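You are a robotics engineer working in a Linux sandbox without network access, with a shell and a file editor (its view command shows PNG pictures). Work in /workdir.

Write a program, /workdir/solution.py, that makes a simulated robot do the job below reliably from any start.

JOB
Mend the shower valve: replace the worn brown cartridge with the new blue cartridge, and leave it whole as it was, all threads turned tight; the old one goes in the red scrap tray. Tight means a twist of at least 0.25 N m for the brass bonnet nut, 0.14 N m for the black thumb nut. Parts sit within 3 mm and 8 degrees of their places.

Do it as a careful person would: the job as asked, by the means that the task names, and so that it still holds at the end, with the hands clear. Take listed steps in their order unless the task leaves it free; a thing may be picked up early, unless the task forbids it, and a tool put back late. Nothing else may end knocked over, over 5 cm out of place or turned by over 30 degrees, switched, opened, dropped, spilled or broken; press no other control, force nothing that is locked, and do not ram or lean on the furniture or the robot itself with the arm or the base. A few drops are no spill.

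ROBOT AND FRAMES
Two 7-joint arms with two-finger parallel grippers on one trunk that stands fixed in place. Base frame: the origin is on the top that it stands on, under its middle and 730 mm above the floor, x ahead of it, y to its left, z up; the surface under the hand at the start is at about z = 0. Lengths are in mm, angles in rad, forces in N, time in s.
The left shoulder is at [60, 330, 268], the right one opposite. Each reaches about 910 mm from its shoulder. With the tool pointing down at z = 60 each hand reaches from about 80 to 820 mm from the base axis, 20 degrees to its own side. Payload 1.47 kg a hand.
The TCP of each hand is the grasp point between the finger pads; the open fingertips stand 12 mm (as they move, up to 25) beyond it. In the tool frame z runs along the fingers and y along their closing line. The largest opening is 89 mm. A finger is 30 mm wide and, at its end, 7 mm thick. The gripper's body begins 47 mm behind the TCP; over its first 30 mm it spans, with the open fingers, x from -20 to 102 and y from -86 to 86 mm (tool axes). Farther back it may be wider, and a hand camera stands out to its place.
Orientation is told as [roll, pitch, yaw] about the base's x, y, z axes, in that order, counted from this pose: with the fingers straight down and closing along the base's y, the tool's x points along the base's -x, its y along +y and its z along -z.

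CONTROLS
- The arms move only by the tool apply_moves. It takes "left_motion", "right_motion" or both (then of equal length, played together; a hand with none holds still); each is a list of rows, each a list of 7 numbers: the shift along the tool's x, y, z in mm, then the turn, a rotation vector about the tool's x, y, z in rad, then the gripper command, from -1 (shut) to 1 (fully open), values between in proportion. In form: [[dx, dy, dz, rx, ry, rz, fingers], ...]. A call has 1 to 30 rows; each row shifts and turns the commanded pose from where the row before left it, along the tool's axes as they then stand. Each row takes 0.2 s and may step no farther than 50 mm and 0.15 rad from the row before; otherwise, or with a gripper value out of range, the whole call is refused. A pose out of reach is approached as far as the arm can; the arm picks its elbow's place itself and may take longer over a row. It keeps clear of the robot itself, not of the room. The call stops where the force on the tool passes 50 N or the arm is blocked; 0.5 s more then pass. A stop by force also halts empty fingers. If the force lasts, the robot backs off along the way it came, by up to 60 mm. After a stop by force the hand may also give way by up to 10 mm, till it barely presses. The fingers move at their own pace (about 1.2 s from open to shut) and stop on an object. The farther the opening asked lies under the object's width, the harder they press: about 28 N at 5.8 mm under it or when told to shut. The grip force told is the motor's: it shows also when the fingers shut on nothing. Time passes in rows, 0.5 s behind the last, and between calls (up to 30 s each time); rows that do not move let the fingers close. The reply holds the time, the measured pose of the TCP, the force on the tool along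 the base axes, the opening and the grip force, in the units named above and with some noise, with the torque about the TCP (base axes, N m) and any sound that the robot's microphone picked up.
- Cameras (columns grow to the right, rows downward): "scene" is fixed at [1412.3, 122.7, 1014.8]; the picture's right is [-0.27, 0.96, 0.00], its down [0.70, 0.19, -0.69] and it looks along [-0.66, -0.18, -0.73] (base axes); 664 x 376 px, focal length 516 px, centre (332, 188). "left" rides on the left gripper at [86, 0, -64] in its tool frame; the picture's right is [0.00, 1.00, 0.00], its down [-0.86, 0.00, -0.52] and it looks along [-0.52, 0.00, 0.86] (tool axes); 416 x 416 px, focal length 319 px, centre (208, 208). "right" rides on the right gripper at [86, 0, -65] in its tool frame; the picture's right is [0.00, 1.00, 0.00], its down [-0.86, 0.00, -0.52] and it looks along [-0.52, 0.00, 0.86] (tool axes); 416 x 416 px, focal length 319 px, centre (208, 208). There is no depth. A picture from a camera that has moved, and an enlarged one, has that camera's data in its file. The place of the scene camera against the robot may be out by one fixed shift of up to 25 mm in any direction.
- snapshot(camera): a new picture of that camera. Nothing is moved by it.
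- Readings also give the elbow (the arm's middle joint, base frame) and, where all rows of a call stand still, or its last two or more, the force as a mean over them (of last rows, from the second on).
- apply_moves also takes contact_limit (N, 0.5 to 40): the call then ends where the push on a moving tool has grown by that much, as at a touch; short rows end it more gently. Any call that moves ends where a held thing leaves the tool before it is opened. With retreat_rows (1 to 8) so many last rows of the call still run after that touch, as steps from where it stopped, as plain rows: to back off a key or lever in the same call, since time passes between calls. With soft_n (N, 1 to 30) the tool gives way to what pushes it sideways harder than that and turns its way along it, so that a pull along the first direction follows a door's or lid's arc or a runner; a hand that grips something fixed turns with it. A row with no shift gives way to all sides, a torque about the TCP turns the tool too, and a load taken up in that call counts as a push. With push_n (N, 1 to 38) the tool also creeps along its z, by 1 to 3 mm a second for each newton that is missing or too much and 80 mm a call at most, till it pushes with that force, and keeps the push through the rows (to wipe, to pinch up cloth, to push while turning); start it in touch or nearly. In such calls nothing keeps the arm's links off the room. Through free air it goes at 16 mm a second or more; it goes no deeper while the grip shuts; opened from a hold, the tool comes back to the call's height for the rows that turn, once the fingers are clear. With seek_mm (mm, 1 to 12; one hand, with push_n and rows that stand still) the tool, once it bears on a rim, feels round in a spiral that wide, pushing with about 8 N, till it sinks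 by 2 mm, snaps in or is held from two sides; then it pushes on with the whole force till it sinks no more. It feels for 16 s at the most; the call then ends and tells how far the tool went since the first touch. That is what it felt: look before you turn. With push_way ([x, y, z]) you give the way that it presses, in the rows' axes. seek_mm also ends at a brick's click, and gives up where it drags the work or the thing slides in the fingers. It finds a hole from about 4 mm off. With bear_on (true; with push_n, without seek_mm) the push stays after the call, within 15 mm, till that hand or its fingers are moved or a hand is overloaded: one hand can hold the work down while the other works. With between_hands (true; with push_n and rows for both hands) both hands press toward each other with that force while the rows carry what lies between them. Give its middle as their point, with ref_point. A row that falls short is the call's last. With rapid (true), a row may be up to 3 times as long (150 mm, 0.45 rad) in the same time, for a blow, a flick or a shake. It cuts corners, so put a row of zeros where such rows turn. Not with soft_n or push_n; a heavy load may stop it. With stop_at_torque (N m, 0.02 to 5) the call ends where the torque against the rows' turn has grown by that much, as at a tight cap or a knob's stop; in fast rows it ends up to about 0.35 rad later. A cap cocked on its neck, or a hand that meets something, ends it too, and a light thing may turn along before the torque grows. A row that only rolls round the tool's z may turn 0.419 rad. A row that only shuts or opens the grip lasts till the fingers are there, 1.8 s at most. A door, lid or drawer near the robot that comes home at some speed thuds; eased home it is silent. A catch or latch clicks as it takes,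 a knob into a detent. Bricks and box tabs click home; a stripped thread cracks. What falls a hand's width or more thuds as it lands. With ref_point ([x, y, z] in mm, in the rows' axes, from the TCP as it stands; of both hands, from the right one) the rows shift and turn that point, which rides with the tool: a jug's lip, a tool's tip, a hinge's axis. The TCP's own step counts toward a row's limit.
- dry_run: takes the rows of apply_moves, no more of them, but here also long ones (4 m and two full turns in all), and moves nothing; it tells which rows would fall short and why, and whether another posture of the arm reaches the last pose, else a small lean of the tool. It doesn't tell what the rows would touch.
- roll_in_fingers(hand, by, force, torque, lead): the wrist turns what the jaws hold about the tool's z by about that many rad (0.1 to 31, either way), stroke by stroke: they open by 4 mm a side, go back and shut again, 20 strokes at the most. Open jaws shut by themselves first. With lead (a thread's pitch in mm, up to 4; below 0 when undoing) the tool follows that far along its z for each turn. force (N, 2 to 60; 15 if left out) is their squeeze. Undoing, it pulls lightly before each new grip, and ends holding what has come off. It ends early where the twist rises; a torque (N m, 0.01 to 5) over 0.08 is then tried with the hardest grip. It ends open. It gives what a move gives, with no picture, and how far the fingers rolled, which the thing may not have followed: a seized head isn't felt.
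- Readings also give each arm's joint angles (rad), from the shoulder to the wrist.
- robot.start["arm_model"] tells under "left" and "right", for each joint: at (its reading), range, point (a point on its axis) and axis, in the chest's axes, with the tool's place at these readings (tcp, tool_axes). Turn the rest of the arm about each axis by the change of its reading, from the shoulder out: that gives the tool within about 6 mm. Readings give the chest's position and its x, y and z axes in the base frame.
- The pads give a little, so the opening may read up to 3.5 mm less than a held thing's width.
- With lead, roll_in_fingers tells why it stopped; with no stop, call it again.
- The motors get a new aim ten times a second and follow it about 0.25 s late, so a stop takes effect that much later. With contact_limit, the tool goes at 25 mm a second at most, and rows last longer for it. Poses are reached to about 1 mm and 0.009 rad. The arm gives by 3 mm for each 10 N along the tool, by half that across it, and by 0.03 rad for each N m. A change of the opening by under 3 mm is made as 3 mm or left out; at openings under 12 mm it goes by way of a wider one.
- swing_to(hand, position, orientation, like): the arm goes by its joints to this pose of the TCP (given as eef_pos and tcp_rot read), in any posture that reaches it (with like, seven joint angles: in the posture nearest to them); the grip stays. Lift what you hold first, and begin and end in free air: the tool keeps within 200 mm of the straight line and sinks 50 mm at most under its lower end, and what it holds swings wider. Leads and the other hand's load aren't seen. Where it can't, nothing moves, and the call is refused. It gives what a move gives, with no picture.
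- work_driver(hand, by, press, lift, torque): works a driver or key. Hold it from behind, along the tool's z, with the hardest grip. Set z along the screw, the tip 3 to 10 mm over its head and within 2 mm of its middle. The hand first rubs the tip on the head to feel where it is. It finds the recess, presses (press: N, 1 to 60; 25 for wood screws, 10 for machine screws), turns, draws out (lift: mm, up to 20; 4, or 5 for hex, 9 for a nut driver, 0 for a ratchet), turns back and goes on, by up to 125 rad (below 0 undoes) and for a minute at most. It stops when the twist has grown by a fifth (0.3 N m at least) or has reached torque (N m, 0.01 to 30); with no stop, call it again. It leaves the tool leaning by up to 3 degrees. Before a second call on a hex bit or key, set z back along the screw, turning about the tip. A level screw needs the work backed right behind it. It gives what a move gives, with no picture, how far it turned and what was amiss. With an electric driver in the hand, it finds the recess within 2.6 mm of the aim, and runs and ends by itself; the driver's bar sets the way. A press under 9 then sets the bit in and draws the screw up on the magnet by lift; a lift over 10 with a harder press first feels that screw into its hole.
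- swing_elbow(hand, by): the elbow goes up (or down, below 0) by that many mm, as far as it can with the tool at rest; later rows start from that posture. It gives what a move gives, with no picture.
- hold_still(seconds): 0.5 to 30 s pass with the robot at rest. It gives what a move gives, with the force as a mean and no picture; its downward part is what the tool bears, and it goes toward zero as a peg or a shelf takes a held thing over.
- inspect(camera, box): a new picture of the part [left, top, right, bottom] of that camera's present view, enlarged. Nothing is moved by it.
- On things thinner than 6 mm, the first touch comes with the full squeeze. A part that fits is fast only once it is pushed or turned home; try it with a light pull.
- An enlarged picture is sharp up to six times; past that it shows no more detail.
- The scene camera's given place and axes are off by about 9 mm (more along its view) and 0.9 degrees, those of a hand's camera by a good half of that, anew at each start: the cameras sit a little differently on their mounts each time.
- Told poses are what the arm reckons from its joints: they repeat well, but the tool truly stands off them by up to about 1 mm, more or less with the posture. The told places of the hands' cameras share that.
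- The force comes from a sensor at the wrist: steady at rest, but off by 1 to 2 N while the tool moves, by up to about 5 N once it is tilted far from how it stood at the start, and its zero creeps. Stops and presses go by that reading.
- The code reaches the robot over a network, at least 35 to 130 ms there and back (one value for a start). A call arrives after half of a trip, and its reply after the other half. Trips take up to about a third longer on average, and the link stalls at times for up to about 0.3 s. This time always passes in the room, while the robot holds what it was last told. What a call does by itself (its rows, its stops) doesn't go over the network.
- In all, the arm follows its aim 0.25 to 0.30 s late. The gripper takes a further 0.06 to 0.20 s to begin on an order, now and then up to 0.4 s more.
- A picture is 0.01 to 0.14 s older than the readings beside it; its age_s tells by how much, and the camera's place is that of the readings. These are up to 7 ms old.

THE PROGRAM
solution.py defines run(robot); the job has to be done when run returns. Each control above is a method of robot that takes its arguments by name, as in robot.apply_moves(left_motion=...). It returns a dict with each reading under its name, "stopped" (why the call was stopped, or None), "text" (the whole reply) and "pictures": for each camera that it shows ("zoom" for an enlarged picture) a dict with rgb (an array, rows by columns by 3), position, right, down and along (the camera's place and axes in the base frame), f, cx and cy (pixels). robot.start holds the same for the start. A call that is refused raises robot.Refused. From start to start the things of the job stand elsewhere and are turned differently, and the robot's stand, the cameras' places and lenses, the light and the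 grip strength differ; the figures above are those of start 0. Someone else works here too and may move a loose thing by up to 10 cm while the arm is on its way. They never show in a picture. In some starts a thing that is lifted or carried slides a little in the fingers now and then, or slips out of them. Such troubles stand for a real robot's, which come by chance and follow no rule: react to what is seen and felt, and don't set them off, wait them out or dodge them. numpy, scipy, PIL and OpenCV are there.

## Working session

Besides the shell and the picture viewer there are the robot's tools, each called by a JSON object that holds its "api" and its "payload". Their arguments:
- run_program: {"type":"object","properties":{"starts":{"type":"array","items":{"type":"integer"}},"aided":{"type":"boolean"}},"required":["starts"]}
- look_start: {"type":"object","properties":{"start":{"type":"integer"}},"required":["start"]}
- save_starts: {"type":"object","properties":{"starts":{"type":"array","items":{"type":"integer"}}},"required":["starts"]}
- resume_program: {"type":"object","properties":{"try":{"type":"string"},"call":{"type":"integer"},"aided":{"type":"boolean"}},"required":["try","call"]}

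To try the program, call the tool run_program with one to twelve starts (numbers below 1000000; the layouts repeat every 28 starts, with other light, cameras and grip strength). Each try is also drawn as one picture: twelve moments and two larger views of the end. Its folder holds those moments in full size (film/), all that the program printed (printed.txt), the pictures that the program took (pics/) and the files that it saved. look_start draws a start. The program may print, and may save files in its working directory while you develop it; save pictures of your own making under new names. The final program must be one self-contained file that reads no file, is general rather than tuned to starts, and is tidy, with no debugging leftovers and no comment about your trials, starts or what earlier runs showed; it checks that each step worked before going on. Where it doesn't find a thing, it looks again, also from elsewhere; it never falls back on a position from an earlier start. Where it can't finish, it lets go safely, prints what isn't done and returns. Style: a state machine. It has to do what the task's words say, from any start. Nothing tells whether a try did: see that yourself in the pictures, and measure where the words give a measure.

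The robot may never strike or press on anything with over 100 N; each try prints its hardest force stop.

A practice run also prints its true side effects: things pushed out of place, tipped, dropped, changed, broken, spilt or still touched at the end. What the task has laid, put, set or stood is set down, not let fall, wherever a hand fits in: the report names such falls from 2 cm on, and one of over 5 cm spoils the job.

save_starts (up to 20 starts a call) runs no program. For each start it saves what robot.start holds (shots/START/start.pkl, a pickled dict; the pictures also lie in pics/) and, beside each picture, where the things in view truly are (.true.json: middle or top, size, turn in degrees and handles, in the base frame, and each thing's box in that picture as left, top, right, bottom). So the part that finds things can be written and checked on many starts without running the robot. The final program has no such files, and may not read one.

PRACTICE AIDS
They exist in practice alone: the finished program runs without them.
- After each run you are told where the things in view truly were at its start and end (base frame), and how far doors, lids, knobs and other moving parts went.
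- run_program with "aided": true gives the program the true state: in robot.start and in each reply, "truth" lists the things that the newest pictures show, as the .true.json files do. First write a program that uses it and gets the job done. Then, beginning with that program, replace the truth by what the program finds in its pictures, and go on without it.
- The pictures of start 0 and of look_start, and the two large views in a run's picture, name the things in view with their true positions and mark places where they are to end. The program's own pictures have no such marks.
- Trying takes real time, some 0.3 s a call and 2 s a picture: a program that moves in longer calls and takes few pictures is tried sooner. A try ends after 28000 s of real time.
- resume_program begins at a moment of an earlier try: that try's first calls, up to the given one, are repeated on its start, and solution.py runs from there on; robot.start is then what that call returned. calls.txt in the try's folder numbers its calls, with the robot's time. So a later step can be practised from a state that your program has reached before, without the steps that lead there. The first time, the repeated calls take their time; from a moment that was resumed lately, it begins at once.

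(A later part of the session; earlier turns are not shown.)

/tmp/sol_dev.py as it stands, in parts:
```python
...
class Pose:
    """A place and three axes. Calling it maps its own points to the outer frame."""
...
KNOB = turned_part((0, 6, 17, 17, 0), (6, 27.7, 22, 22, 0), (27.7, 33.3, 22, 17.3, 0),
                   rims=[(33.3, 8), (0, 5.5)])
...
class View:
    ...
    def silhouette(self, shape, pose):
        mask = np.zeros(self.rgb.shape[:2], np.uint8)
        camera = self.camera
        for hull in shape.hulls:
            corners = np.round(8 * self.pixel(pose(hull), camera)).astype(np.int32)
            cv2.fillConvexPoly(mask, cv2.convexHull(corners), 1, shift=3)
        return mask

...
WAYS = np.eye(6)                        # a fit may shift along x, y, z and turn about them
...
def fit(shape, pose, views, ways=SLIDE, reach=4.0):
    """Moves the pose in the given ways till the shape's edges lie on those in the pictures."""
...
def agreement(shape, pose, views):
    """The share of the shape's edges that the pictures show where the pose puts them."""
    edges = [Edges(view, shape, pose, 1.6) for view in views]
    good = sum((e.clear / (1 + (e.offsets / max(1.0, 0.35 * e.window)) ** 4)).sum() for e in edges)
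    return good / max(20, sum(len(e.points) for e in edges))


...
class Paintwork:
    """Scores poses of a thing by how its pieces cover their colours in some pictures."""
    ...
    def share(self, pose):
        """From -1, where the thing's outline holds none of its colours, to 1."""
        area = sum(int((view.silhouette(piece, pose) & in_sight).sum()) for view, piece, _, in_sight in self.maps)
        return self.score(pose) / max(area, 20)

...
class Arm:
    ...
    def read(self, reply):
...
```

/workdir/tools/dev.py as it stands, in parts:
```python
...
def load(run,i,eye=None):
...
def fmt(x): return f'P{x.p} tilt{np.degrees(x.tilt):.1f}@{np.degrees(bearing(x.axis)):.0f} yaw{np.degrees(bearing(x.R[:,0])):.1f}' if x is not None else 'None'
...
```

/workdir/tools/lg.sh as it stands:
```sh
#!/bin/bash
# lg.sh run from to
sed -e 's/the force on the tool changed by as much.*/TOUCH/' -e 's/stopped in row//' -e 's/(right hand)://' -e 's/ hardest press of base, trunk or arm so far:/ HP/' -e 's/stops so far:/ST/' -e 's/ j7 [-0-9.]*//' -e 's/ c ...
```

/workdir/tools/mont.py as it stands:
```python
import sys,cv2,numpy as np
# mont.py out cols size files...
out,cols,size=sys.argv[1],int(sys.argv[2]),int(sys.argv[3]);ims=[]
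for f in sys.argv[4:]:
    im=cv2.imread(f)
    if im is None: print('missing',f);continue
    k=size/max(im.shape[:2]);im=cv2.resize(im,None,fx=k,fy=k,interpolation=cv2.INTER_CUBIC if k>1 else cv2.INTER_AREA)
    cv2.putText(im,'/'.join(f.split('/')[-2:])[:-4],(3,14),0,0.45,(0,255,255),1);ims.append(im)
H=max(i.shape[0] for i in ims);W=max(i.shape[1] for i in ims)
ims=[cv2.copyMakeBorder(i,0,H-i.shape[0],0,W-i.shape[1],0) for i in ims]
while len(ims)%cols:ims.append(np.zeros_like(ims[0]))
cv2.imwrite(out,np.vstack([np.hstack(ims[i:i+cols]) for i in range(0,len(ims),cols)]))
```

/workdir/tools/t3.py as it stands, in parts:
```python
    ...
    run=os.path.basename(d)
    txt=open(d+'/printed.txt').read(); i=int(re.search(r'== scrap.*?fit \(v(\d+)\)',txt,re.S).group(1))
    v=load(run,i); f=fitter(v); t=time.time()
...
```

View /workdir/runs/025_start14/film.png

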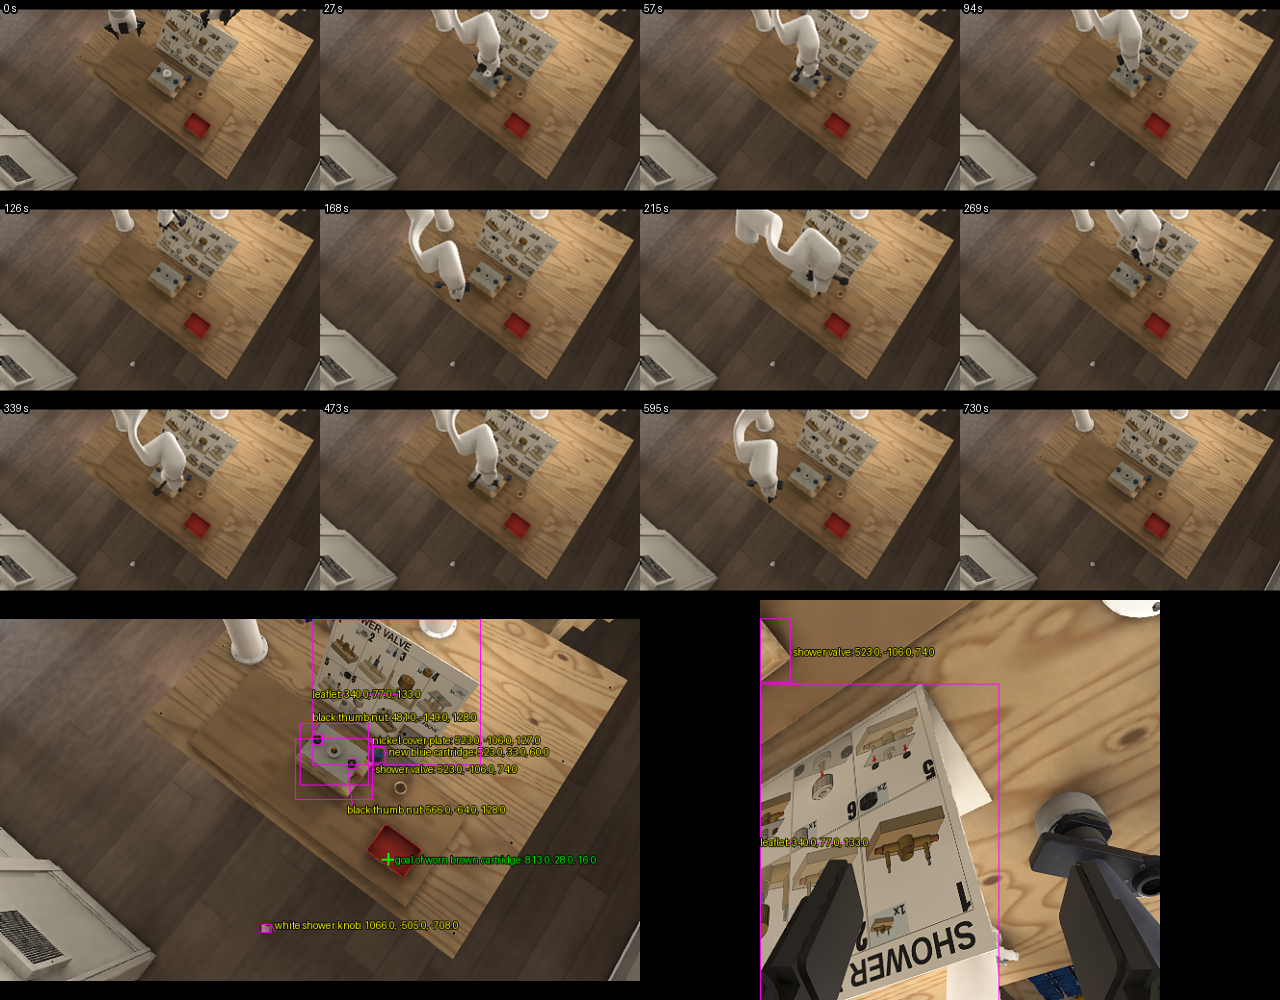

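```bash
cd /workdir && W=200 tools/lg.sh 023_start6 "== take_off \[knob" "== take_off \[black" | grep -v " T " | head -24; echo; sed -n '44,47p' runs/025_start6/calls.txt | cut -c1-1500; echo; grep -n "" runs/023_start6/calls.txt | sed -n '40,50p' | cut -c1-300
```

```text
== take_off [knob] call 31 t60 wall82
 #32 t68 apply28 [622.1, -130.8, 255.6] [-0.001, -0.005, 2.353] F [0.0, -0.2, 0.3] gap 88.7
 fit (v11) (P[ 593.79 -105.58 0. ] yaw45.0 0.72)
 first_hold knob -> Hold([ 593.79 -105.58 168. ] lean[0. 0. 0.] side-45 w44 o59 c0.34)
 #35 t70 apply1 [622.0, -130.5, 255.2] [-0.002, -0.005, 2.356] F [0.0, -0.2, 0.3] gap 58.8
 #36 t72 apply4 [594.3, -105.9, 202.0] [-0.002, -0.005, 2.355] F [0.0, 0.2, 0.2] gap 58.8
 #37 t74 apply9c [594.0, -105.9, 166.2] [0.0, -0.005, 2.356] F [-0.1, -0.1, 0.1] gap 58.8
 #38 t76 apply1 [594.1, -105.8, 166.4] [-0.002, -0.005, 2.356] F [-0.3, -0.3, 0.2] gap 44.0
 #39 t77 apply5c [594.0, -105.8, 166.4] [-0.002, -0.005, 2.356] F [-0.2, -0.2, 0.1] gap 44.0 r2: TOUCH
 lean 166.4:-4 166.5:-10 166.5:-12 167.0:-15 171.3:-14 179.0:-8 192.2:1
== park [knob] call 46 t82 wall120
== put_aside [knob] call 46 t82 wall120
 #47 t85 apply13 [692.8, -197.5, 64.2] [-0.002, -0.005, 2.356] F [-0.3, -0.1, -0.7] gap 44.0
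 #48 t88 apply11c [692.4, -197.5, 39.5] [-0.002, -0.005, 2.356] F [0.0, 0.0, 0.3] gap 44.0 r9: TOUCH
 #49 t89 apply1 [692.4, -197.5, 39.4] [-0.002, -0.005, 2.356] F [-0.4, 0.0, 0.1] gap 59.2
 #50 t90 apply4 [692.2, -197.7, 78.7] [-0.002, -0.005, 2.356] F [-0.4, -0.1, -0.4] gap 59.2
== take_off [black thumb nut] call 50 t90 wall135

44 80.1 s apply_moves
45 81.7 s apply_moves
46 84.7 s apply_moves
47 85.9 s apply_moves

40:40 77.5 s apply_moves
41:41 78.2 s apply_moves
42:42 79.0 s apply_moves
43:43 79.8 s apply_moves
44:44 80.5 s apply_moves
45:45 81.3 s apply_moves
46:46 82.0 s apply_moves
47:47 85.2 s apply_moves
48:48 87.5 s apply_moves
49:49 88.7 s apply_moves
50:50 90.0 s apply_moves
```

```bash
cd /workdir && grep -l "left the tool" runs/0[12]*/printed.txt | while read f; do grep -H -B1 "left the tool" $f | grep -v INJECTED | grep "left the tool" | sed -e 's/printed.txt//' -e 's/  */ /g' | cut -c1-210; done
```

```text
runs/014_start5/:go t 500.7 [592.1, 83.8, 200.3] [0.004, -0.006, 2.361] F [-0.2, 0.0, 0.2] M [-0.01, -0.03, 0.0] gap 0.0 22.0 j7 1.529 ['stopped in row 8 (right hand): the held thing left the tool; the commande
runs/021_start5/: #250 t904 apply12 [384.9, -382.2, 103.9] [0.0, 0.005, 2.283] F [0.1, -0.4, 1.3] gap 18.7 j7 0.771 stopped in row 4 (right hand): the held thing left the tool; the commanded pose is now the mea
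runs/023_start18/: #61 t274 apply30 [481.0, -148.7, 178.7] [0.002, -0.003, -0.084] F [-0.2, 0.2, 0.1] gap 0.0 j7 -2.648 r1: the held thing left the tool
runs/025_start14/: #45 t74 apply14 [623.4, -198.9, 90.9] [0.0, 0.0, 2.353] F [-0.2, 0.4, 0.4] gap 5.3 j7 0.703 heard: thud r14: the held thing left the tool
runs/025_start15/: #73 t297 apply30 [548.4, -271.3, 182.1] [0.004, 0.005, 2.356] F [-0.1, 0.4, 0.6] gap 0.0 j7 0.913 heard: thud r27: the held thing left the tool
runs/025_start6/: #46 t85 apply13 [692.9, -198.1, 91.4] [0.004, -0.004, 2.353] F [0.0, -0.2, 0.0] gap 12.8 j7 0.85 heard: thud r13: the held thing left the tool
runs/025_start7/: #43 t76 apply13 [621.8, -197.1, 65.5] [0.007, -0.006, 2.349] F [-0.1, -0.2, 0.1] gap 25.4 j7 0.347 r13: the held thing left the tool
```

```bash
cd /workdir && W=170 tools/lg.sh 025_start6 "== pick_up \[knob\] call 48" "pick_up, knob: it is not" | grep -v " T " | head -70; cat tools/dev.py
```

```text
== pick_up [knob] call 48 t88 wall148
 #49 t90 apply5 [709.0, -301.7, 310.9] [-0.215, 0.142, 2.342] F [-0.3, 0.0, -0.7] gap 20.7
 #50 t91 apply1 [710.5, -303.1, 314.0] [-0.227, 0.145, 2.34] F [-0.2, 0.1, -0.2] gap 20.7
 #52 t95 apply17 [695.3, -129.9, 240.8] [0.005, 0.005, -1.833] F [-0.3, 0.0, 0.4] gap 20.7
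 #53 t96 apply1 [694.9, -128.3, 236.8] [-0.002, -0.002, -1.835] F [0.2, -0.1, 0.0] gap 20.7
 #55 t98 apply3 [681.1, -169.1, 151.5] [-0.002, -0.002, -1.835] F [-0.5, 0.2, 0.3] gap 20.7
 #57 t102 apply13 [698.9, -197.6, 151.2] [0.002, -0.004, 2.707] F [-0.6, -0.1, 0.1] gap 20.7
 recognise knob [ 678.02 -191.34 36.19] -> None cpu1.9
 examine knob v12 [209.6 228.45] -> None cpu2.0
 #59 t105 apply5 [688.7, -288.9, 311.1] [-0.225, 0.133, 2.344] F [-0.4, -0.1, 0.5] gap 20.7
 #61 t110 apply17 [694.0, -128.3, 236.4] [0.002, -0.005, -1.829] F [-0.5, 0.1, -0.1] gap 20.7
 #62 t110 apply1 [694.2, -128.4, 238.6] [-0.004, 0.002, -1.831] F [-0.3, -0.1, -0.1] gap 20.7
 #64 t112 apply3 [680.1, -169.6, 153.2] [-0.005, 0.002, -1.831] F [-0.6, 0.0, -0.3] gap 20.7
 #66 t115 apply13 [698.9, -198.1, 153.3] [-0.007, -0.005, 2.704] F [-0.3, 0.2, 0.0] gap 20.7
 recognise knob [ 678.22 -191.9 37.14] -> None cpu1.9
 examine knob v16 [204.46 206.22] -> None cpu2.0
 #68 t120 apply11 [659.3, 16.2, 248.8] [0.073, 0.255, -2.346] F [0.2, 0.2, -0.2] gap 20.7
 #70 t121 apply3 [662.6, -94.8, 251.3] [0.106, 0.244, -2.346] F [-0.5, 0.4, 0.0] gap 20.7
 #71 t122 apply1 [662.5, -96.4, 249.7] [0.114, 0.232, -2.337] F [-0.2, 0.3, 0.2] gap 20.7
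 #73 t126 apply19 [683.1, -125.2, 250.2] [0.0, 0.007, 1.66] F [0.0, -0.3, 0.2] gap 20.7
 #74 t127 apply1 [682.8, -122.9, 247.6] [0.005, -0.002, 1.661] F [0.2, -0.3, 0.0] gap 20.7
 recognise knob [ 678.34 -102.24 133.27] -> None cpu1.9
 examine knob v16 [120.76 293.27] -> None cpu2.0
 #76 t130 apply5 [601.5, -108.2, 302.4] [-0.003, 0.0, 2.365] F [0.0, 0.3, -0.1] gap 20.7
 #77 t131 apply1 [602.1, -109.1, 303.9] [0.005, -0.004, 2.354] F [0.2, 0.1, 0.2] gap 20.7
 #79 t134 apply8 [788.3, -151.6, 256.4] [-0.513, -0.075, 1.85] F [-0.1, -0.2, 0.3] gap 20.7
 #81 t138 apply14 [706.2, -66.9, 249.3] [-0.033, 0.257, -2.89] F [-0.1, 0.0, 0.1] gap 20.7
 #83 t139 apply2 [709.8, -134.7, 261.3] [-0.012, 0.255, -2.89] F [-0.3, 0.4, 0.0] gap 20.7
 #85 t142 apply13 [695.0, -163.7, 255.6] [-0.251, -0.054, 1.658] F [-0.1, 0.5, -0.2] gap 20.7
 recognise knob [ 719.1 -133.7 143.96] -> None cpu1.8
 examine knob v24 [409.17 255.47] -> None cpu1.9
 #87 t146 apply8 [551.8, -484.4, 304.6] [0.0, -0.005, 2.358] F [0.0, -0.1, -0.1] gap 20.7
 #88 t147 apply1 [553.6, -484.0, 303.6] [0.006, 0.006, 2.353] F [0.1, -0.2, -0.1] gap 20.7
 #90 t150 apply12 [699.9, 11.6, 270.5] [-0.513, 0.059, 2.339] F [0.0, -0.1, -0.1] gap 20.7
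 #91 t151 apply1 [696.2, 11.7, 274.0] [-0.524, 0.061, 2.339] F [0.1, 0.1, 0.1] gap 20.7
 #93 t154 apply11 [389.4, -322.5, 302.3] [-0.009, 0.0, 2.358] F [0.2, -0.5, 0.3] gap 20.7
 #94 t155 apply1 [391.1, -321.2, 303.8] [0.007, 0.005, 2.36] F [0.2, 0.0, 0.0] gap 20.7
 #96 t160 apply23 [600.0, -109.0, 302.2] [-0.009, -0.002, -0.782] F [-0.3, -0.3, 0.2] gap 20.7
 #97 t161 apply1 [599.4, -110.5, 302.6] [-0.002, -0.005, -0.784] F [-0.2, -0.4, -0.2] gap 20.7
 #99 t167 apply27 [645.2, -178.0, 238.0] [-0.002, 0.005, 1.836] F [-0.2, -0.1, -0.2] gap 20.7
 examine knob v31 [221.54 129.59] -> None
 #101 t168 apply4 [588.0, -212.1, 238.7] [-0.01, -0.003, 1.309] F [-0.3, -0.1, 0.1] gap 20.7
 examine knob v31 [183.33 136.72] -> None
 #103 t175 apply30 [577.6, -94.5, 304.5] [0.002, 0.0, -0.784] F [-0.2, 0.0, 0.0] gap 20.7
 #104 t176 apply1 [579.1, -94.8, 303.1] [0.001, 0.0, -0.785] F [-0.1, 0.0, 0.0] gap 20.7
 #106 t178 apply6 [416.1, 67.0, 303.2] [0.002, -0.002, -0.788] F [0.1, -0.2, 0.1] gap 20.7
 #108 t184 apply30 [474.6, -477.7, 246.7] [-0.002, 0.0, 1.335] F [-0.1, 0.0, -0.1] gap 20.7
 #109 t186 apply4 [482.8, -550.5, 238.9] [0.002, 0.0, 0.779] F [0.1, 0.1, 0.0] gap 20.7
 #110 t187 apply1 [482.3, -548.8, 238.4] [-0.004, 0.0, 0.787] F [0.1, 0.3, 0.3] gap 20.7
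 examine knob v35 [ 21.18 391.23] -> None
 #112 t188 apply1 [443.0, -538.8, 238.1] [-0.009, 0.0, 0.786] F [0.2, -0.1, -0.1] gap 20.7
 examine knob v35 [ 2.9 379.68] -> None
 #114 t195 apply30 [538.7, -116.3, 236.9] [0.002, -0.007, -1.368] F [0.0, 0.6, 0.4] gap 20.7
 #115 t197 apply8 [564.3, -3.9, 236.8] [-0.007, -0.003, -0.263] F [0.3, -0.1, 0.0] gap 20.7
 examine knob v35 [275.4 275.64] -> None
 #117 t201 apply17 [702.2, -120.0, 321.3] [0.152, 0.222, -2.334] F [0.1, 0.2, -0.2] gap 20.7
 #118 t202 apply1 [703.9, -120.9, 320.4] [0.142, 0.216, -2.344] F [-0.1, -0.1, 0.2] gap 20.7
 #120 t205 apply14 [491.6, -69.8, 237.8] [-0.002, 0.002, -0.789] F [0.0, 0.1, 0.8] gap 20.7
 examine knob v39 [ 71. 265.71] -> None
 #122 t207 apply4 [638.2, -32.2, 237.3] [-0.009, 0.004, -0.792] F [-0.2, 0.0, 0.2] gap 20.7
 examine knob v39 [128.08 147.52] -> None
 #124 t210 apply14 [683.2, -108.7, 321.4] [0.138, 0.22, -2.342] F [-0.1, 0.1, 0.1] gap 20.7
 #126 t212 apply5 [531.7, 27.5, 325.6] [0.049, 0.253, -2.349] F [0.4, 0.5, 0.3] gap 20.7
 #128 t215 apply14 [551.9, -33.8, 237.7] [-0.007, 0.005, -0.785] F [0.3, -0.2, 0.1] gap 20.7
 examine knob v43 [303.21 193.15] -> None
 #130 t217 apply4 [556.7, -187.4, 236.9] [-0.005, 0.007, -0.789] F [0.2, 0.4, 0.4] gap 20.7
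 #132 t218 apply2 [585.5, -151.1, 244.6] [-0.007, 0.005, -0.789] F [0.2, 0.1, 0.1] gap 20.7
 #134 t221 apply13 [619.4, -149.7, 245.6] [-0.002, -0.003, -2.539] F [0.0, 0.0, 0.4] gap 20.7
 recognise knob [ 603.09 -164.32 129.06] -> None cpu2.0
 examine knob v43 [384.59 272.24] -> None cpu2.1
import glob,pickle,sys,time
_src=''.join(open(f).read() for f in sorted(glob.glob('/workdir/src/*.py')))
open('/tmp/sol_dev.py','w').write(_src)
exec(compile(_src,'/tmp/sol_dev.py','exec'))
np.set_printoptions(precision=2,suppress=True,linewidth=200)
class _E: pass
def load(run,i,eye=None):
    d=glob.glob(f'/workdir/runs/{run}')[0]
    q=pickle.load(open(f'{d}/v{i:03d}.pkl','rb')); q['rgb']=cv2.imread(f'{d}/v{i:03d}.png')[:,:,::-1]
    if eye is None:
        eye=Eye.__new__(Eye); eye.mount=Pose(*q['mount']); eye.wood=q['wood']; eye.f=319; eye.centre=vec(208,208)
    b=Bench()
    for t,p in zip([b.board,b.valve,b.leaflet,b.tray,*b.parts],q['poses']): t.pose=p and Pose(*p)
    for p,s in zip(b.parts,q['seated']): p.seated=s
    tool=Pose(*q['tool']); ld=q['load'] and (b.parts[q['load'][0]],Pose(*q['load'][1]))
    v=View(q,eye,tool,q['gap'],(ld[0].shape,tool*ld[1]) if ld and q['past'] else None)
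    v.bench=b; v.truth=q['truth']; v.held=ld; v.front=q['front']; v.idx=i
    return v
class _Arm(Arm):
    def __init__(s,v): s.shoulder=vec(60,-330,268); s.aim=s.pose=v.tool; s.gap=s.opening=v.gap; s.last_joint=0
    def could_follow(s,p): return True
def fitter(v):
    f=Fitter.__new__(Fitter); f.arm=_Arm(v); f.bench=v.bench; f.eye=v.eye; f.front=v.front; f.load=v.held; f.failed=[]; f.spots=[]; return f
def fmt(x): return f'P{x.p} tilt{np.degrees(x.tilt):.1f}@{np.degrees(bearing(x.axis)):.0f} yaw{np.degrees(bearing(x.R[:,0])):.1f}' if x is not None else 'None'
def bgr(view): return np.ascontiguousarray(view.rgb[:,:,::-1]).clip(0,255).astype(np.uint8)
def draw(view,items,k=1,hand=False):
    im=cv2.resize(bgr(view),None,fx=k,fy=k,interpolation=cv2.INTER_CUBIC)
    if hand:
        c,_=cv2.findContours(cv2.resize(view.silhouette(fingers(view.gap),view.tool),None,fx=k,fy=k),cv2.RETR_LIST,cv2.CHAIN_APPROX_NONE); cv2.drawContours(im,c,-1,(0,0,255),1)
    for sh,po in items:
        _,px,_=view.edges_of(sh,po)
        for u in px[::2]: cv2.circle(im,tuple(int(round(16*((x+.5)*k-.5))) for x in u),12,(0,255,0),-1,cv2.LINE_AA,4)
    return im
def crop(view,items,P,half,size=400):
    c=view.pixel(P); r=half*view.scale(P); k=size/(2*r)
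    M=np.array([[k,0,size/2-k*c[0]],[0,k,size/2-k*c[1]]])
    im=cv2.warpAffine(bgr(view),M,(size,size),flags=cv2.INTER_CUBIC)
    for sh,po in items:
        _,px,_=view.edges_of(sh,po)
        for u in px[::max(1,int(2.5/k))]: cv2.circle(im,tuple(int(round(16*x)) for x in M@[*u,1]),14,(0,255,0),-1,cv2.LINE_AA,4)
    return im
def sheet(ims,cols,f='/workdir/out/b.png'):
    ims=list(ims)
    while len(ims)%cols: ims.append(np.zeros_like(ims[0]))
    cv2.imwrite(f,np.vstack([np.hstack(ims[i:i+cols]) for i in range(0,len(ims),cols)]))
```

```bash
cd /workdir && python tools/mont.py out/m.png 4 300 $(for i in 12 13 14 15 16 17 18 19 20 21 22 23; do printf "runs/025_start6/v%03d.png " $i; done)
```

```text
(no output)
```

View /workdir/out/m.png

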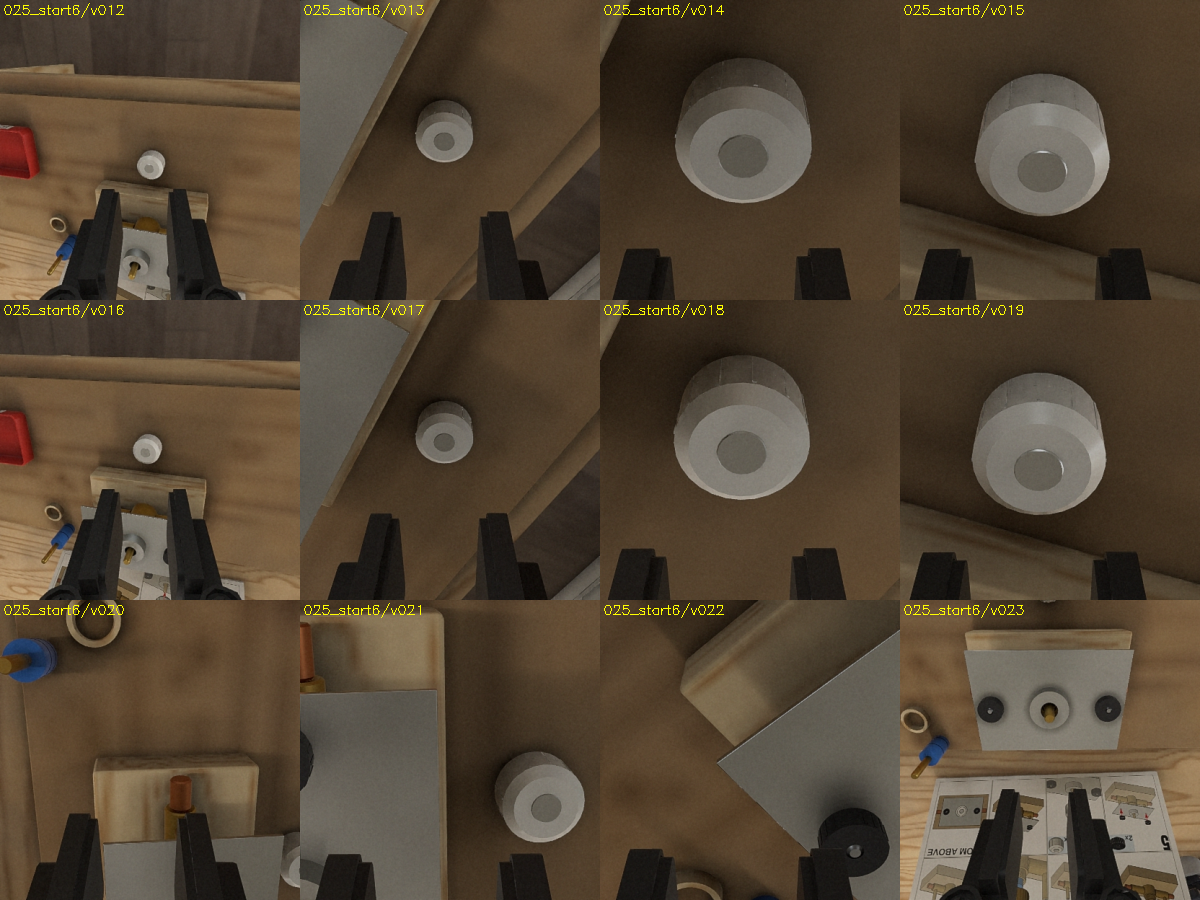

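```bash
cd /workdir/tools && cat > /tmp/a.py <<'E'
exec(open('dev.py').read())
v=load('025_start6',14); w=load('025_start6',15,v.eye)
for t in v.truth: print(t)
b=v.bench; part=b.knob
pose=Pose((677,-188,12))
pose=fit(KNOB,pose,[v,w],WAYS,3); print(fmt(pose), agreement(KNOB,pose,[v,w]), Paintwork(part,pose.p,[v,w]).share(pose))
for x in (v,w):
    m=x.silhouette(KNOB,pose)>0
    r,g,bl=np.log((x.rgb+6)/(x.eye.wood+6)).transpose(2,0,1)
    print('in', np.percentile((r-bl)[m],[5,25,50,75,95]), np.percentile(((r+g+bl)/3)[m],[5,25,50,75,95]))
    print('out', np.percentile((r-bl)[~m],[5,25,50,75,95]), np.percentile(((r+g+bl)/3)[~m],[5,25,50,75,95]))
print(v.eye.wood)
E
python /tmp/a.py; nproc; free -g | head -2
```

```text
{'name': 'new blue cartridge', 'centre': [650.0, 97.0, 60.0], 'size': [28.0, 28.0, 95.0], 'yaw': 46.0, 'tilt': 0, 'foot_top_z': [12.0, 107.0]}
{'name': 'white shower knob', 'centre': [677.0, -188.0, 29.0], 'size': [44.0, 44.0, 33.0], 'yaw': 35.0, 'tilt': 0, 'foot_top_z': [12.0, 45.0]}
{'name': 'nickel cover plate', 'centre': [594.0, -106.0, 127.0], 'size': [160.0, 110.0, 17.0], 'yaw': 45.0, 'tilt': 0, 'foot_top_z': [118.0, 135.0]}
{'name': 'black thumb nut', 'centre': [552.0, -149.0, 128.0], 'size': [25.0, 25.0, 14.0], 'yaw': 45.0, 'tilt': 0, 'foot_top_z': [121.0, 135.0]}
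{'name': 'black thumb nut', 'centre': [636.0, -64.0, 128.0], 'size': [25.0, 25.0, 14.0], 'yaw': 45.0, 'tilt': 0, 'foot_top_z': [121.0, 135.0]}
{'name': 'worn brown cartridge', 'centre': [594.0, -106.0, 107.0], 'size': [28.0, 28.0, 95.0], 'yaw': 45.0, 'tilt': 0, 'foot_top_z': [60.0, 155.0]}
{'name': 'red scrap tray', 'top': [884.0, 28.0, 16.0], 'size': [120.0, 90.0], 'yaw': 45.0}
{'name': 'shower valve board', 'centre': [629.0, -141.0, 12.0], 'size': [840.0, 340.0, 24.0], 'yaw': 45.0, 'tilt': 0, 'foot_top_z': [0.0, 24.0]}
{'name': 'shower valve', 'centre': [594.0, -106.0, 74.0], 'size': [200.0, 130.0, 124.0], 'yaw': 45.0, 'tilt': 0, 'foot_top_z': [12.0, 136.0]}
{'name': 'red scrap tray', 'centre': [884.0, 28.0, 27.0], 'size': [130.0, 100.0, 30.0], 'yaw': 45.0, 'tilt': 0, 'foot_top_z': [12.0, 42.0]}
{'name': 'leaflet', 'centre': [400.0, 93.0, 133.0], 'size': [420.0, 193.0, 265.0], 'yaw': 47.0, 'tilt': 0, 'foot_top_z': [0.0, 265.0]}
{'name': 'light bulb', 'centre': [-14.0, 622.0, 202.0], 'size': [60.0, 60.0, 104.0], 'yaw': 135.0, 'tilt': 0, 'foot_top_z': [150.0, 254.0]}
P[ 676.71 -187.71   12.29] tilt0.1@154 yaw-8.3 0.7527397088395368 0.20687900698607917
in [-0.52 -0.5  -0.48 -0.4  -0.25] [-0.5   0.01  0.31  0.39  0.45]
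out [-0.31 -0.08 -0.04 -0.    0.06] [-1.09 -0.68 -0.37 -0.28 -0.17]
in [-0.54 -0.51 -0.5  -0.48 -0.42] [0.1  0.23 0.41 0.46 0.62]
out [-0.35 -0.11 -0.05 -0.01  0.06] [-1.14 -0.54 -0.38 -0.3  -0.1 ]
[101.78  77.71  52.55]
2
               total        used        free      shared  buff/cache   available
Mem:               3           0           3           0           0           3
```

```bash
cd /workdir && cat > tools/rec.sh <<'E'
#!/bin/bash
# rec.sh run from to part-regex : recovery log without plain moves
W=3000 /workdir/tools/lg.sh $1 "$2" "$3" | awk -v P="$4" '
/ v[0-9]+ T / { n=split($0,a,";"); o=""; for(i=1;i<=n;i++) if (a[i] ~ P) { x=a[i]; sub(/.* T /,"",x); o=o x }; if (o!=last && o!="") {print "   " $1 " T" o; last=o}; next }
/^ #[0-9]+ t[0-9]+ apply/ { if ($0 !~ /TOUCH|thud|left the|blocked|reach|stopped|r[0-9]+:/) next }
/examine .* None/ {ne++; next}
{ if (ne) {print "   (" ne " examine None)"; ne=0}; print }' | cut -c1-${W:-200}
E
chmod +x tools/rec.sh; tools/rec.sh 025_start1 "slipped out" END showekno | head -70
```

```text
take_off, knob: it slipped out of the fingers
== back_off [knob] call 42 t73 wall125
== pick_up [knob] call 47 t80 wall140
   v12 T showekno [528, -108, 166] 19
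 recognise knob [ 513.66 -164.61 115.82] -> P[ 529.91 -122.26 159.33] tilt62.3@100 yaw5.0 cpu2.4
 examine knob v12 [267.51 229.77] -> P[ 529.91 -122.26 159.33] tilt62.3@100 yaw5.0 cpu2.6
 first_hold knob -> None
== turn_upright [knob] call 57 t93 wall163
turn_upright, knob: the fingers shut to 48 mm, not on it
== back_off [knob] call 63 t109 wall186
== pick_up [knob] call 65 t113 wall191
 fit (v16) (P[ 530.61 -120.71 159.33] tilt62.3@102 yaw6.5 0.28)
 confirm knob -> False
   (2 examine None)
 #86 t148 apply30 [260.8, -392.8, 243.7] [-0.168, -0.334, 0.782] F [0.0, 0.1, -0.6] gap 64.8 the right upper arm leant on something, up to 53 N r16: the arm was blocked (upper arm on something outside
pick_up, knob: the arm did not get where it was sent
== back_off [knob] call 86 t148 wall242
== pick_up [knob] call 88 t152 wall247
   (4 examine None)
 #117 t192 apply14 [179.2, -212.9, 225.5] [-0.251, 0.037, 2.682] F [-0.3, 0.0, -0.6] gap 72.8 right hand out of reach, approached as far as the arm can: row 5 (row 5: the arm would meet the robot's bo
pick_up, knob: the arm did not get where it was sent
== back_off [knob] call 117 t192 wall308
== pick_up [knob] call 119 t196 wall313
   (12 examine None)
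 #176 t295 apply14 [545.4, 45.1, 290.6] [0.019, 0.035, -2.171] F [0.0, -0.3, -0.3] gap 80.8 right hand out of reach, approached as far as the arm can: row 13 (row 13: joint 1 at its end (1 is at the s
 #177 t296 apply6 [574.3, 50.0, 292.0] [0.068, 0.103, -2.112] F [-0.3, -0.1, -0.5] gap 80.8 right hand out of reach, approached as far as the arm can: row 2 (row 2: joint 1 at its end (1 is at the sho
 #178 t297 apply5 [576.3, 55.4, 293.5] [0.072, 0.126, -2.124] F [-0.1, -0.1, -0.2] gap 80.8 right hand out of reach, approached as far as the arm can: row 1 (row 1: joint 1 at its end (1 is at the sho
 #181 t306 apply30 [208.4, -308.8, 239.7] [-0.239, -0.344, 1.17] F [0.0, 0.0, -0.2] gap 80.8 right hand out of reach, approached as far as the arm can: row 24 (row 24: the arm would meet the robot's b
pick_up, knob: the arm did not get where it was sent
== back_off [knob] call 181 t306 wall477
== pick_up [knob] call 183 t310 wall482
   (13 examine None)
 recognise knob [ 518.19 -171.27 107.1 ] -> None cpu1.7
   (4 examine None)
 #271 t444 apply30 [205.6, -303.9, 235.4] [-0.218, -0.386, 1.054] F [-0.2, 0.3, -0.3] gap 88.7 right hand out of reach, approached as far as the arm can: row 25 (row 25: the arm would meet the robot's
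pick_up, knob: the arm did not get where it was sent
== back_off [knob] call 271 t444 wall698
== pick_up [knob] call 273 t447 wall704
 lean 299.2:-0
   (8 examine None)
pick_up, knob: there is no place to look from
== back_off [knob] call 320 t527 wall829
== pick_up [knob] call 322 t531 wall834
   (7 examine None)
pick_up, knob: there is no place to look from
== back_off [knob] call 363 t596 wall942
== pick_up [knob] call 365 t600 wall948
   (8 examine None)
 recognise knob [521.44 -58.16 127.67] -> None cpu2.1
   (3 examine None)
 recognise knob [ 512.84 -162.48 109.85] -> P[ 532.64 -108.29 181.82] tilt161.3@169 yaw-17.5 cpu2.2
 examine knob v154 [342.21 289.53] -> P[ 532.64 -108.29 181.82] tilt161.3@169 yaw-17.5 cpu2.3
 first_hold knob -> None
== turn_upright [knob] call 430 t699 wall1117
 #436 t713 apply3c [521.0, -105.6, 174.5] [-0.003, 0.693, 2.951] F [-0.2, -0.3, -0.4] gap 44.1 r3: TOUCH
 #443 t727 apply11c [428.2, -285.1, 43.6] [0.009, -0.541, 2.358] F [-0.6, -0.7, 0.7] gap 44.1 r9: TOUCH
== pick_up [knob] call 445 t730 wall1171
   v158 T showekno [426, -279, 34] 90
 fit (v158) (P[ 438.75 -290.98 34.75] tilt90.6@134 yaw-131.6 0.49)
 confirm knob -> True
 first_hold knob -> None
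== turn_upright [knob] call 448 t732 wall1177
 #456 t746 apply11c [451.7, -282.5, 45.9] [-0.002, -0.012, 2.88] F [-0.5, 0.0, 0.3] gap 43.1 r9: TOUCH
== pick_up [knob] call 458 t748 wall1206
   v159 T showekno [451, -283, 34] 90
 fit (v159) (P[ 468.33 -286.13 34.88] tilt90.0@168 yaw-102.2 0.48)
 confirm knob -> True
 first_hold knob -> None
== turn_upright [knob] call 460 t750 wall1211
 #468 t764 apply11c [451.7, -281.7, 45.9] [0.002, 0.003, 2.882] F [-0.5, -0.3, 1.0] gap 43.5 r9: TOUCH
```

```bash
cd /workdir && tools/rec.sh 025_start13 "bonnet nut: it slipped out" END bonnenut | head -80
```

```text
park, brass bonnet nut: it slipped out of the fingers
== back_off [brass bonnet nut] call 150 t668 wall1553
== pick_up [brass bonnet nut] call 152 t672 wall1557
   v16 T bonnenut [593, -109, 36] 90
 recognise brass bonnet nut [ 590.43 -106.76 35.62] -> P[ 604.24 -116.7 36.34] tilt90.0@145 yaw55.1 cpu1.6
 examine brass bonnet nut v16 [233.74 170.09] -> P[ 604.24 -116.7 36.34] tilt90.0@145 yaw55.1 cpu1.7
 first_hold brass bonnet nut -> None
== turn_upright [brass bonnet nut] call 160 t685 wall1575
 #168 t701 apply11c [495.5, -255.6, 46.6] [0.003, 0.004, 2.355] F [0.2, 0.3, 0.3] gap 49.6 r9: TOUCH
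== pick_up [brass bonnet nut] call 170 t704 wall1609
   v20 T bonnenut [495, -255, 36] 90
 fit (v20) (P[ 504.76 -264.59 36.44] tilt90.5@135 yaw44.9 0.64)
 confirm brass bonnet nut -> True
 first_hold brass bonnet nut -> None
== turn_upright [brass bonnet nut] call 172 t706 wall1612
 #180 t719 apply11c [495.4, -255.0, 45.5] [0.002, -0.007, 2.355] F [-0.1, 0.4, 0.6] gap 49.6 r9: TOUCH
== pick_up [brass bonnet nut] call 182 t721 wall1641
 fit (v21) (P[ 505.01 -264.74 36.29] tilt90.3@136 yaw45.2 0.65)
 confirm brass bonnet nut -> True
 first_hold brass bonnet nut -> None
== turn_upright [brass bonnet nut] call 184 t722 wall1643
 #192 t735 apply11c [495.0, -254.4, 46.0] [0.004, -0.005, 2.353] F [0.1, 0.4, 0.4] gap 49.6 r9: TOUCH
== pick_up [brass bonnet nut] call 194 t738 wall1668
   v22 T bonnenut [495, -254, 36] 90
 fit (v22) (P[ 504.5 -263.6 36.35] tilt90.1@135 yaw45.0 0.64)
 confirm brass bonnet nut -> True
 first_hold brass bonnet nut -> None
== turn_upright [brass bonnet nut] call 196 t739 wall1670
 #204 t752 apply11c [495.1, -254.8, 47.4] [-0.004, -0.004, 2.355] F [0.2, 0.1, 0.4] gap 49.6 r9: TOUCH
== pick_up [brass bonnet nut] call 206 t755 wall1703
   v23 T bonnenut [494, -254, 36] 90
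 fit (v23) (P[ 503.6 -263.17 36.24] tilt89.6@135 yaw45.3 0.62)
 confirm brass bonnet nut -> True
 first_hold brass bonnet nut -> None
== turn_upright [brass bonnet nut] call 208 t756 wall1705
 #216 t769 apply11c [494.8, -254.7, 45.8] [-0.004, 0.007, 2.354] F [-0.2, 0.3, 0.3] gap 49.6 r9: TOUCH
== pick_up [brass bonnet nut] call 218 t772 wall1733
 fit (v24) (P[ 503.56 -263.52 36.3 ] tilt89.9@135 yaw45.2 0.64)
 confirm brass bonnet nut -> True
 first_hold brass bonnet nut -> None
== turn_upright [brass bonnet nut] call 220 t773 wall1735
 #228 t785 apply11c [495.4, -255.3, 47.2] [-0.002, 0.0, 2.354] F [-0.3, 0.3, 0.7] gap 49.6 r9: TOUCH
== pick_up [brass bonnet nut] call 230 t788 wall1758
   v25 T bonnenut [496, -256, 36] 90
 fit (v25) (P[ 504.96 -265.34 36.2 ] tilt89.9@135 yaw45.1 0.62)
 confirm brass bonnet nut -> True
 first_hold brass bonnet nut -> None
== turn_upright [brass bonnet nut] call 232 t789 wall1760
 #240 t802 apply11c [495.0, -254.8, 45.7] [-0.004, 0.001, 2.354] F [-0.6, 0.4, 0.3] gap 49.6 r9: TOUCH
== pick_up [brass bonnet nut] call 242 t805 wall1788
   v26 T bonnenut [495, -255, 36] 90
 fit (v26) (P[ 504.7 -264.07 36.44] tilt90.1@135 yaw45.0 0.63)
 confirm brass bonnet nut -> True
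 first_hold brass bonnet nut -> None
== turn_upright [brass bonnet nut] call 244 t807 wall1791
 #252 t820 apply11c [495.5, -254.7, 46.0] [0.0, -0.004, 2.356] F [0.0, 0.2, 0.0] gap 49.6 r9: TOUCH
== pick_up [brass bonnet nut] call 254 t823 wall1820
   v27 T bonnenut [496, -255, 36] 90
 fit (v27) (P[ 505.14 -264.2 36.19] tilt89.4@135 yaw45.8 0.61)
 confirm brass bonnet nut -> True
 first_hold brass bonnet nut -> None
== turn_upright [brass bonnet nut] call 256 t824 wall1822
 #264 t836 apply11c [495.1, -254.7, 47.0] [-0.003, 0.012, 2.347] F [-0.3, 0.2, 0.6] gap 49.6 r9: TOUCH
== pick_up [brass bonnet nut] call 266 t839 wall1856
 fit (v28) (P[ 505.22 -265.03 36.7 ] tilt90.3@135 yaw44.2 0.63)
 confirm brass bonnet nut -> True
 first_hold brass bonnet nut -> None
== turn_upright [brass bonnet nut] call 268 t840 wall1858
 #276 t853 apply11c [495.3, -255.4, 46.5] [0.004, 0.0, 2.349] F [0.1, 0.3, 0.3] gap 49.6 r9: TOUCH
== pick_up [brass bonnet nut] call 278 t856 wall1886
   v29 T bonnenut [495, -255, 36] 90
 fit (v29) (P[ 504.44 -264.97 36.8 ] tilt90.3@134 yaw43.9 0.62)
 confirm brass bonnet nut -> True
 first_hold brass bonnet nut -> None
== turn_upright [brass bonnet nut] call 280 t857 wall1887
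 #288 t870 apply11c [494.6, -255.4, 48.5] [0.0, -0.007, 2.351] F [-0.6, 0.4, 0.8] gap 49.6 r9: TOUCH
== pick_up [brass bonnet nut] call 290 t873 wall1917
   v30 T bonnenut [494, -254, 36] 90
 fit (v30) (P[ 503.94 -264.24 37. ] tilt90.3@135 yaw44.5 0.64)
 confirm brass bonnet nut -> True
```

```bash
cd /workdir && tools/rec.sh 025_start2 "bonnet nut: it slipped out" END bonnenut | head -48; echo ------; tools/rec.sh 025_start15 "slipped out" "take_off \[cover" thumbnut | head -50
```

```text
fit_on, brass bonnet nut: it slipped out of the fingers
== back_off [brass bonnet nut] call 270 t801 wall1777
== pick_up [brass bonnet nut] call 272 t805 wall1780
   v32 T bonnenut [443, -253, 28] 180
 recognise brass bonnet nut [ 443.63 -253.92 30.16] -> P[ 443.06 -253.24 14.98] tilt0.0@154 yaw19.9 cpu1.4
 examine brass bonnet nut v32 [279.05 196.52] -> P[ 443.06 -253.24 14.98] tilt0.0@154 yaw19.9 cpu1.5
 first_hold brass bonnet nut -> Hold([ 443.06 -253.24 48.98] lean[ 0. -0. 0.] side-45 w50 o65 c0.28)
== fit_on [brass bonnet nut] call 289 t825 wall1813
   v36 T bonnenut [487, -73, 255] 180
 fit (v36) (P[486.35 -72.77 241.49] tilt0.2@41 yaw29.8 0.71)
 fit (v36) (P[486.42 -72.66 241.47] tilt0.2@40 yaw29.9 0.71)
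 grip [-1.11 -0.1 34.33] tilt [ 0.19 -0.11] spin -75.1 True
 fit (v37) (P[ 523.06 -106.51 0. ] yaw45.1 0.54)
 fit (v38) (P[ 522.94 -106.33 0. ] yaw45.1 0.65)
 aim_at_guide brass bonnet nut -> P[ 522.94 -106.33 88. ] yaw45.1
 #298 t836 apply19c [523.9, -106.9, 144.6] [-0.002, 0.005, 2.353] F [-0.1, 0.8, 0.2] gap 49.7 r15: TOUCH
 lean 144.6:4 144.5:7
 #304 t841 apply8c [524.3, -107.4, 144.2] [0.0, 0.005, 2.353] F [-0.7, 0.3, 0.7] gap 49.7 r4: TOUCH
 lean 144.2:4 144.1:10
 #310 t846 apply8c [524.8, -106.6, 144.4] [-0.003, -0.003, 2.361] F [0.2, 0.8, 0.2] gap 49.7 r3: TOUCH
 lean 144.3:4 144.3:9
 #316 t851 apply8c [523.2, -106.7, 144.0] [-0.002, 0.003, 2.361] F [-0.8, 0.5, 0.4] gap 49.7 r3: TOUCH
 lean 144.1:4 144.1:9
 #322 t856 apply8c [523.5, -108.3, 144.3] [-0.009, 0.007, 2.352] F [-0.3, 0.5, 0.0] gap 49.7 r3: TOUCH
 lean 144.2:4 144.2:8
 #328 t861 apply8c [523.4, -107.0, 144.0] [-0.002, 0.005, 2.361] F [-0.5, 0.7, 0.4] gap 49.7 r4: TOUCH
 lean 144.0:3 144.1:8
 #334 t866 apply8c [523.4, -105.7, 144.1] [0.0, 0.005, 2.353] F [-0.2, 0.5, 1.0] gap 49.7 r4: TOUCH
 lean 144.1:4 144.1:10
 #340 t872 apply8c [521.6, -106.2, 143.9] [0.0, 0.003, 2.361] F [0.1, 0.4, 0.5] gap 49.7 r3: TOUCH
 lean 143.9:4 144.1:8
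 #346 t876 apply8c [522.1, -108.0, 144.1] [-0.002, 0.004, 2.353] F [0.4, 0.3, 0.8] gap 49.7 r3: TOUCH
 lean 144.1:5 144.1:8
 #352 t882 apply8c [524.5, -109.1, 144.0] [-0.002, 0.003, 2.361] F [-0.6, 0.0, 0.7] gap 49.7 r3: TOUCH
 lean 144.0:4 144.0:9
 #358 t887 apply8c [525.5, -107.5, 144.1] [-0.002, 0.003, 2.361] F [-0.6, 0.4, 0.5] gap 49.7 r4: TOUCH
 lean 144.1:4 144.1:9
 #364 t892 apply8c [524.7, -105.6, 144.0] [-0.002, 0.0, 2.355] F [-0.6, 0.3, 0.5] gap 49.7 r3: TOUCH
 lean 144.0:4 143.9:9
fit_on, brass bonnet nut: it does not find its way on
== back_off [brass bonnet nut] call 368 t895 wall1988
== put_aside [brass bonnet nut] call 369 t896 wall1990
   v39 T bonnenut [525, -105, 140] 180
 fit (v39) (P[ 524.76 -105.01 127.03] tilt0.2@-46 yaw31.7 0.78)
 fit (v39) (P[ 524.75 -105.02 127.03] tilt0.2@-20 yaw31.7 0.78)
 grip [-1.09 -0.09 34.07] tilt [ 0.16 -0.19] spin -76.7 True
 #373 t903 apply11c [478.4, -314.1, 46.1] [-0.004, 0.007, 2.362] F [0.3, 0.4, -0.1] gap 49.1 r9: TOUCH
== pick_up [brass bonnet nut] call 375 t906 wall2005
------
park, black thumb nut: it slipped out of the fingers
== back_off [black thumb nut] call 73 t297 wall647
== pick_up [black thumb nut] call 75 t301 wall652
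   v13 T thumbnut [547, -269, 19] 0 thumbnut [566, -64, 128] 0
 recognise black thumb nut [ 547.36 -268.68 23.15] -> P[ 548.1 -268.82 12.44] tilt0.0@123 yaw-0.4 cpu1.4
 examine black thumb nut v13 [205.97 214.8 ] -> P[ 548.1 -268.82 12.44] tilt0.0@123 yaw-0.4 cpu1.5
 first_hold black thumb nut -> Hold([ 548.1 -268.82 43.44] lean[ 0. -0. 0.] side-75 w25 o40 c0.42)
== park [black thumb nut] call 89 t320 wall686
== put_aside [black thumb nut] call 89 t320 wall686
   v17 T thumbnut [548, -269, 31] 0 thumbnut [566, -64, 128] 0
 fit (v17) (P[ 547.82 -268.36 24.15] tilt0.1@101 yaw-2.3 0.84)
 fit (v17) (P[ 547.8 -268.37 24.15] tilt0.2@35 yaw-2.1 0.84)
 grip [-0.79 0.04 30.75] tilt [-0.18 -0.3 ] spin -72.7 True
 #92 t325 apply11c [393.6, -229.1, 42.7] [-0.005, 0.0, 2.354] F [-0.3, 0.4, 1.3] gap 24.3 r9: TOUCH
== take_off [black thumb nut] call 94 t328 wall703
   v18 T thumbnut [393, -229, 19] 0 thumbnut [566, -64, 128] 0
 fit (v18) (P[ 523.51 -106.05 0. ] yaw45.2 0.71)
 first_hold black thumb nut -> Hold([565.77 -63.47 152. ] lean[0. 0. 0.] side-45 w25 o40 c0.60)
 #105 t404 roll_0 [566.2, -62.8, 156.4] [-0.008, 0.005, 0.625] F [-0.1, 0.6, 0.1] gap 37.3 fingers rolled: -15.01 strokes: 6
 #108 t482 roll_0 [565.3, -63.5, 156.1] [0.002, -0.01, 0.632] F [-0.2, 0.6, 0.5] gap 35.1 fingers rolled: -15.708 strokes: 6
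 #111 t517 roll_0 [566.1, -63.3, 157.2] [-0.007, -0.002, -0.681] F [-0.1, 0.4, 0.4] gap 35.1 fingers rolled: -4.974 strokes: 3
 stroke_and_pull black thumb nut -> True
== park [black thumb nut] call 120 t538 wall1214
== put_aside [black thumb nut] call 120 t538 wall1214
 #122 t540 apply3 [565.7, -63.1, 202.6] [0.0, 0.0, -0.496] F [0.0, 0.4, 0.4] gap 0.0 INJECTED: the held thing left the tool
park, black thumb nut: it slipped out of the fingers
== back_off [black thumb nut] call 122 t540 wall1219
== pick_up [black thumb nut] call 124 t544 wall1225
   v19 T thumbnut [393, -229, 19] 0 thumbnut [566, -64, 134] 0
 recognise black thumb nut [557.61 -56.72 121.42] -> P[565.62 -63.4 126.8 ] tilt0.0@-39 yaw6.8 cpu1.3
 examine black thumb nut v19 [210.22 274.68] -> P[565.62 -63.4 126.8 ] tilt0.0@-39 yaw6.8 cpu1.4
 first_hold black thumb nut -> Hold([565.62 -63.4 157.8 ] lean[ 0. -0. 0.] side-45 w25 o40 c0.32)
 #139 t569 apply4c [566.1, -63.7, 157.8] [0.002, -0.002, 2.36] F [0.3, 1.0, 0.6] gap 23.2 r3: TOUCH
 lean 159.4:1 163.3:0 165.1:0
== park [black thumb nut] call 143 t573 wall1279
== put_aside [black thumb nut] call 143 t573 wall1279
   v23 T thumbnut [393, -229, 19] 0 thumbnut [566, -64, 148] 0
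 fit (v23) (P[565.82 -63.39 140.79] tilt0.0@130 yaw7.3 0.85)
 fit (v23) (P[565.83 -63.38 140.79] tilt0.0@-156 yaw7.3 0.85)
 grip [-0.71 -0.03 30.71] tilt [-0.13 0.15] spin -52.1 True
 #147 t580 apply11c [689.8, -129.9, 42.3] [0.002, -0.005, 2.359] F [-0.3, 0.4, 1.2] gap 23.2 r9: TOUCH
== take_off [cover plate] call 149 t582 wall1300
take_off, worn cartridge: it slipped out of the fingers
== back_off [worn cartridge] call 222 t760 wall1727
== pick_up [worn cartridge] call 224 t763 wall1734
   v27 T thumbnut [393, -229, 19] 0 thumbnut [689, -130, 19] 0
 tray share 0.82
 fit_tray [816.46 28.11 27. ] -> True
 tray_is_filled -> False
   (7 examine None)
```

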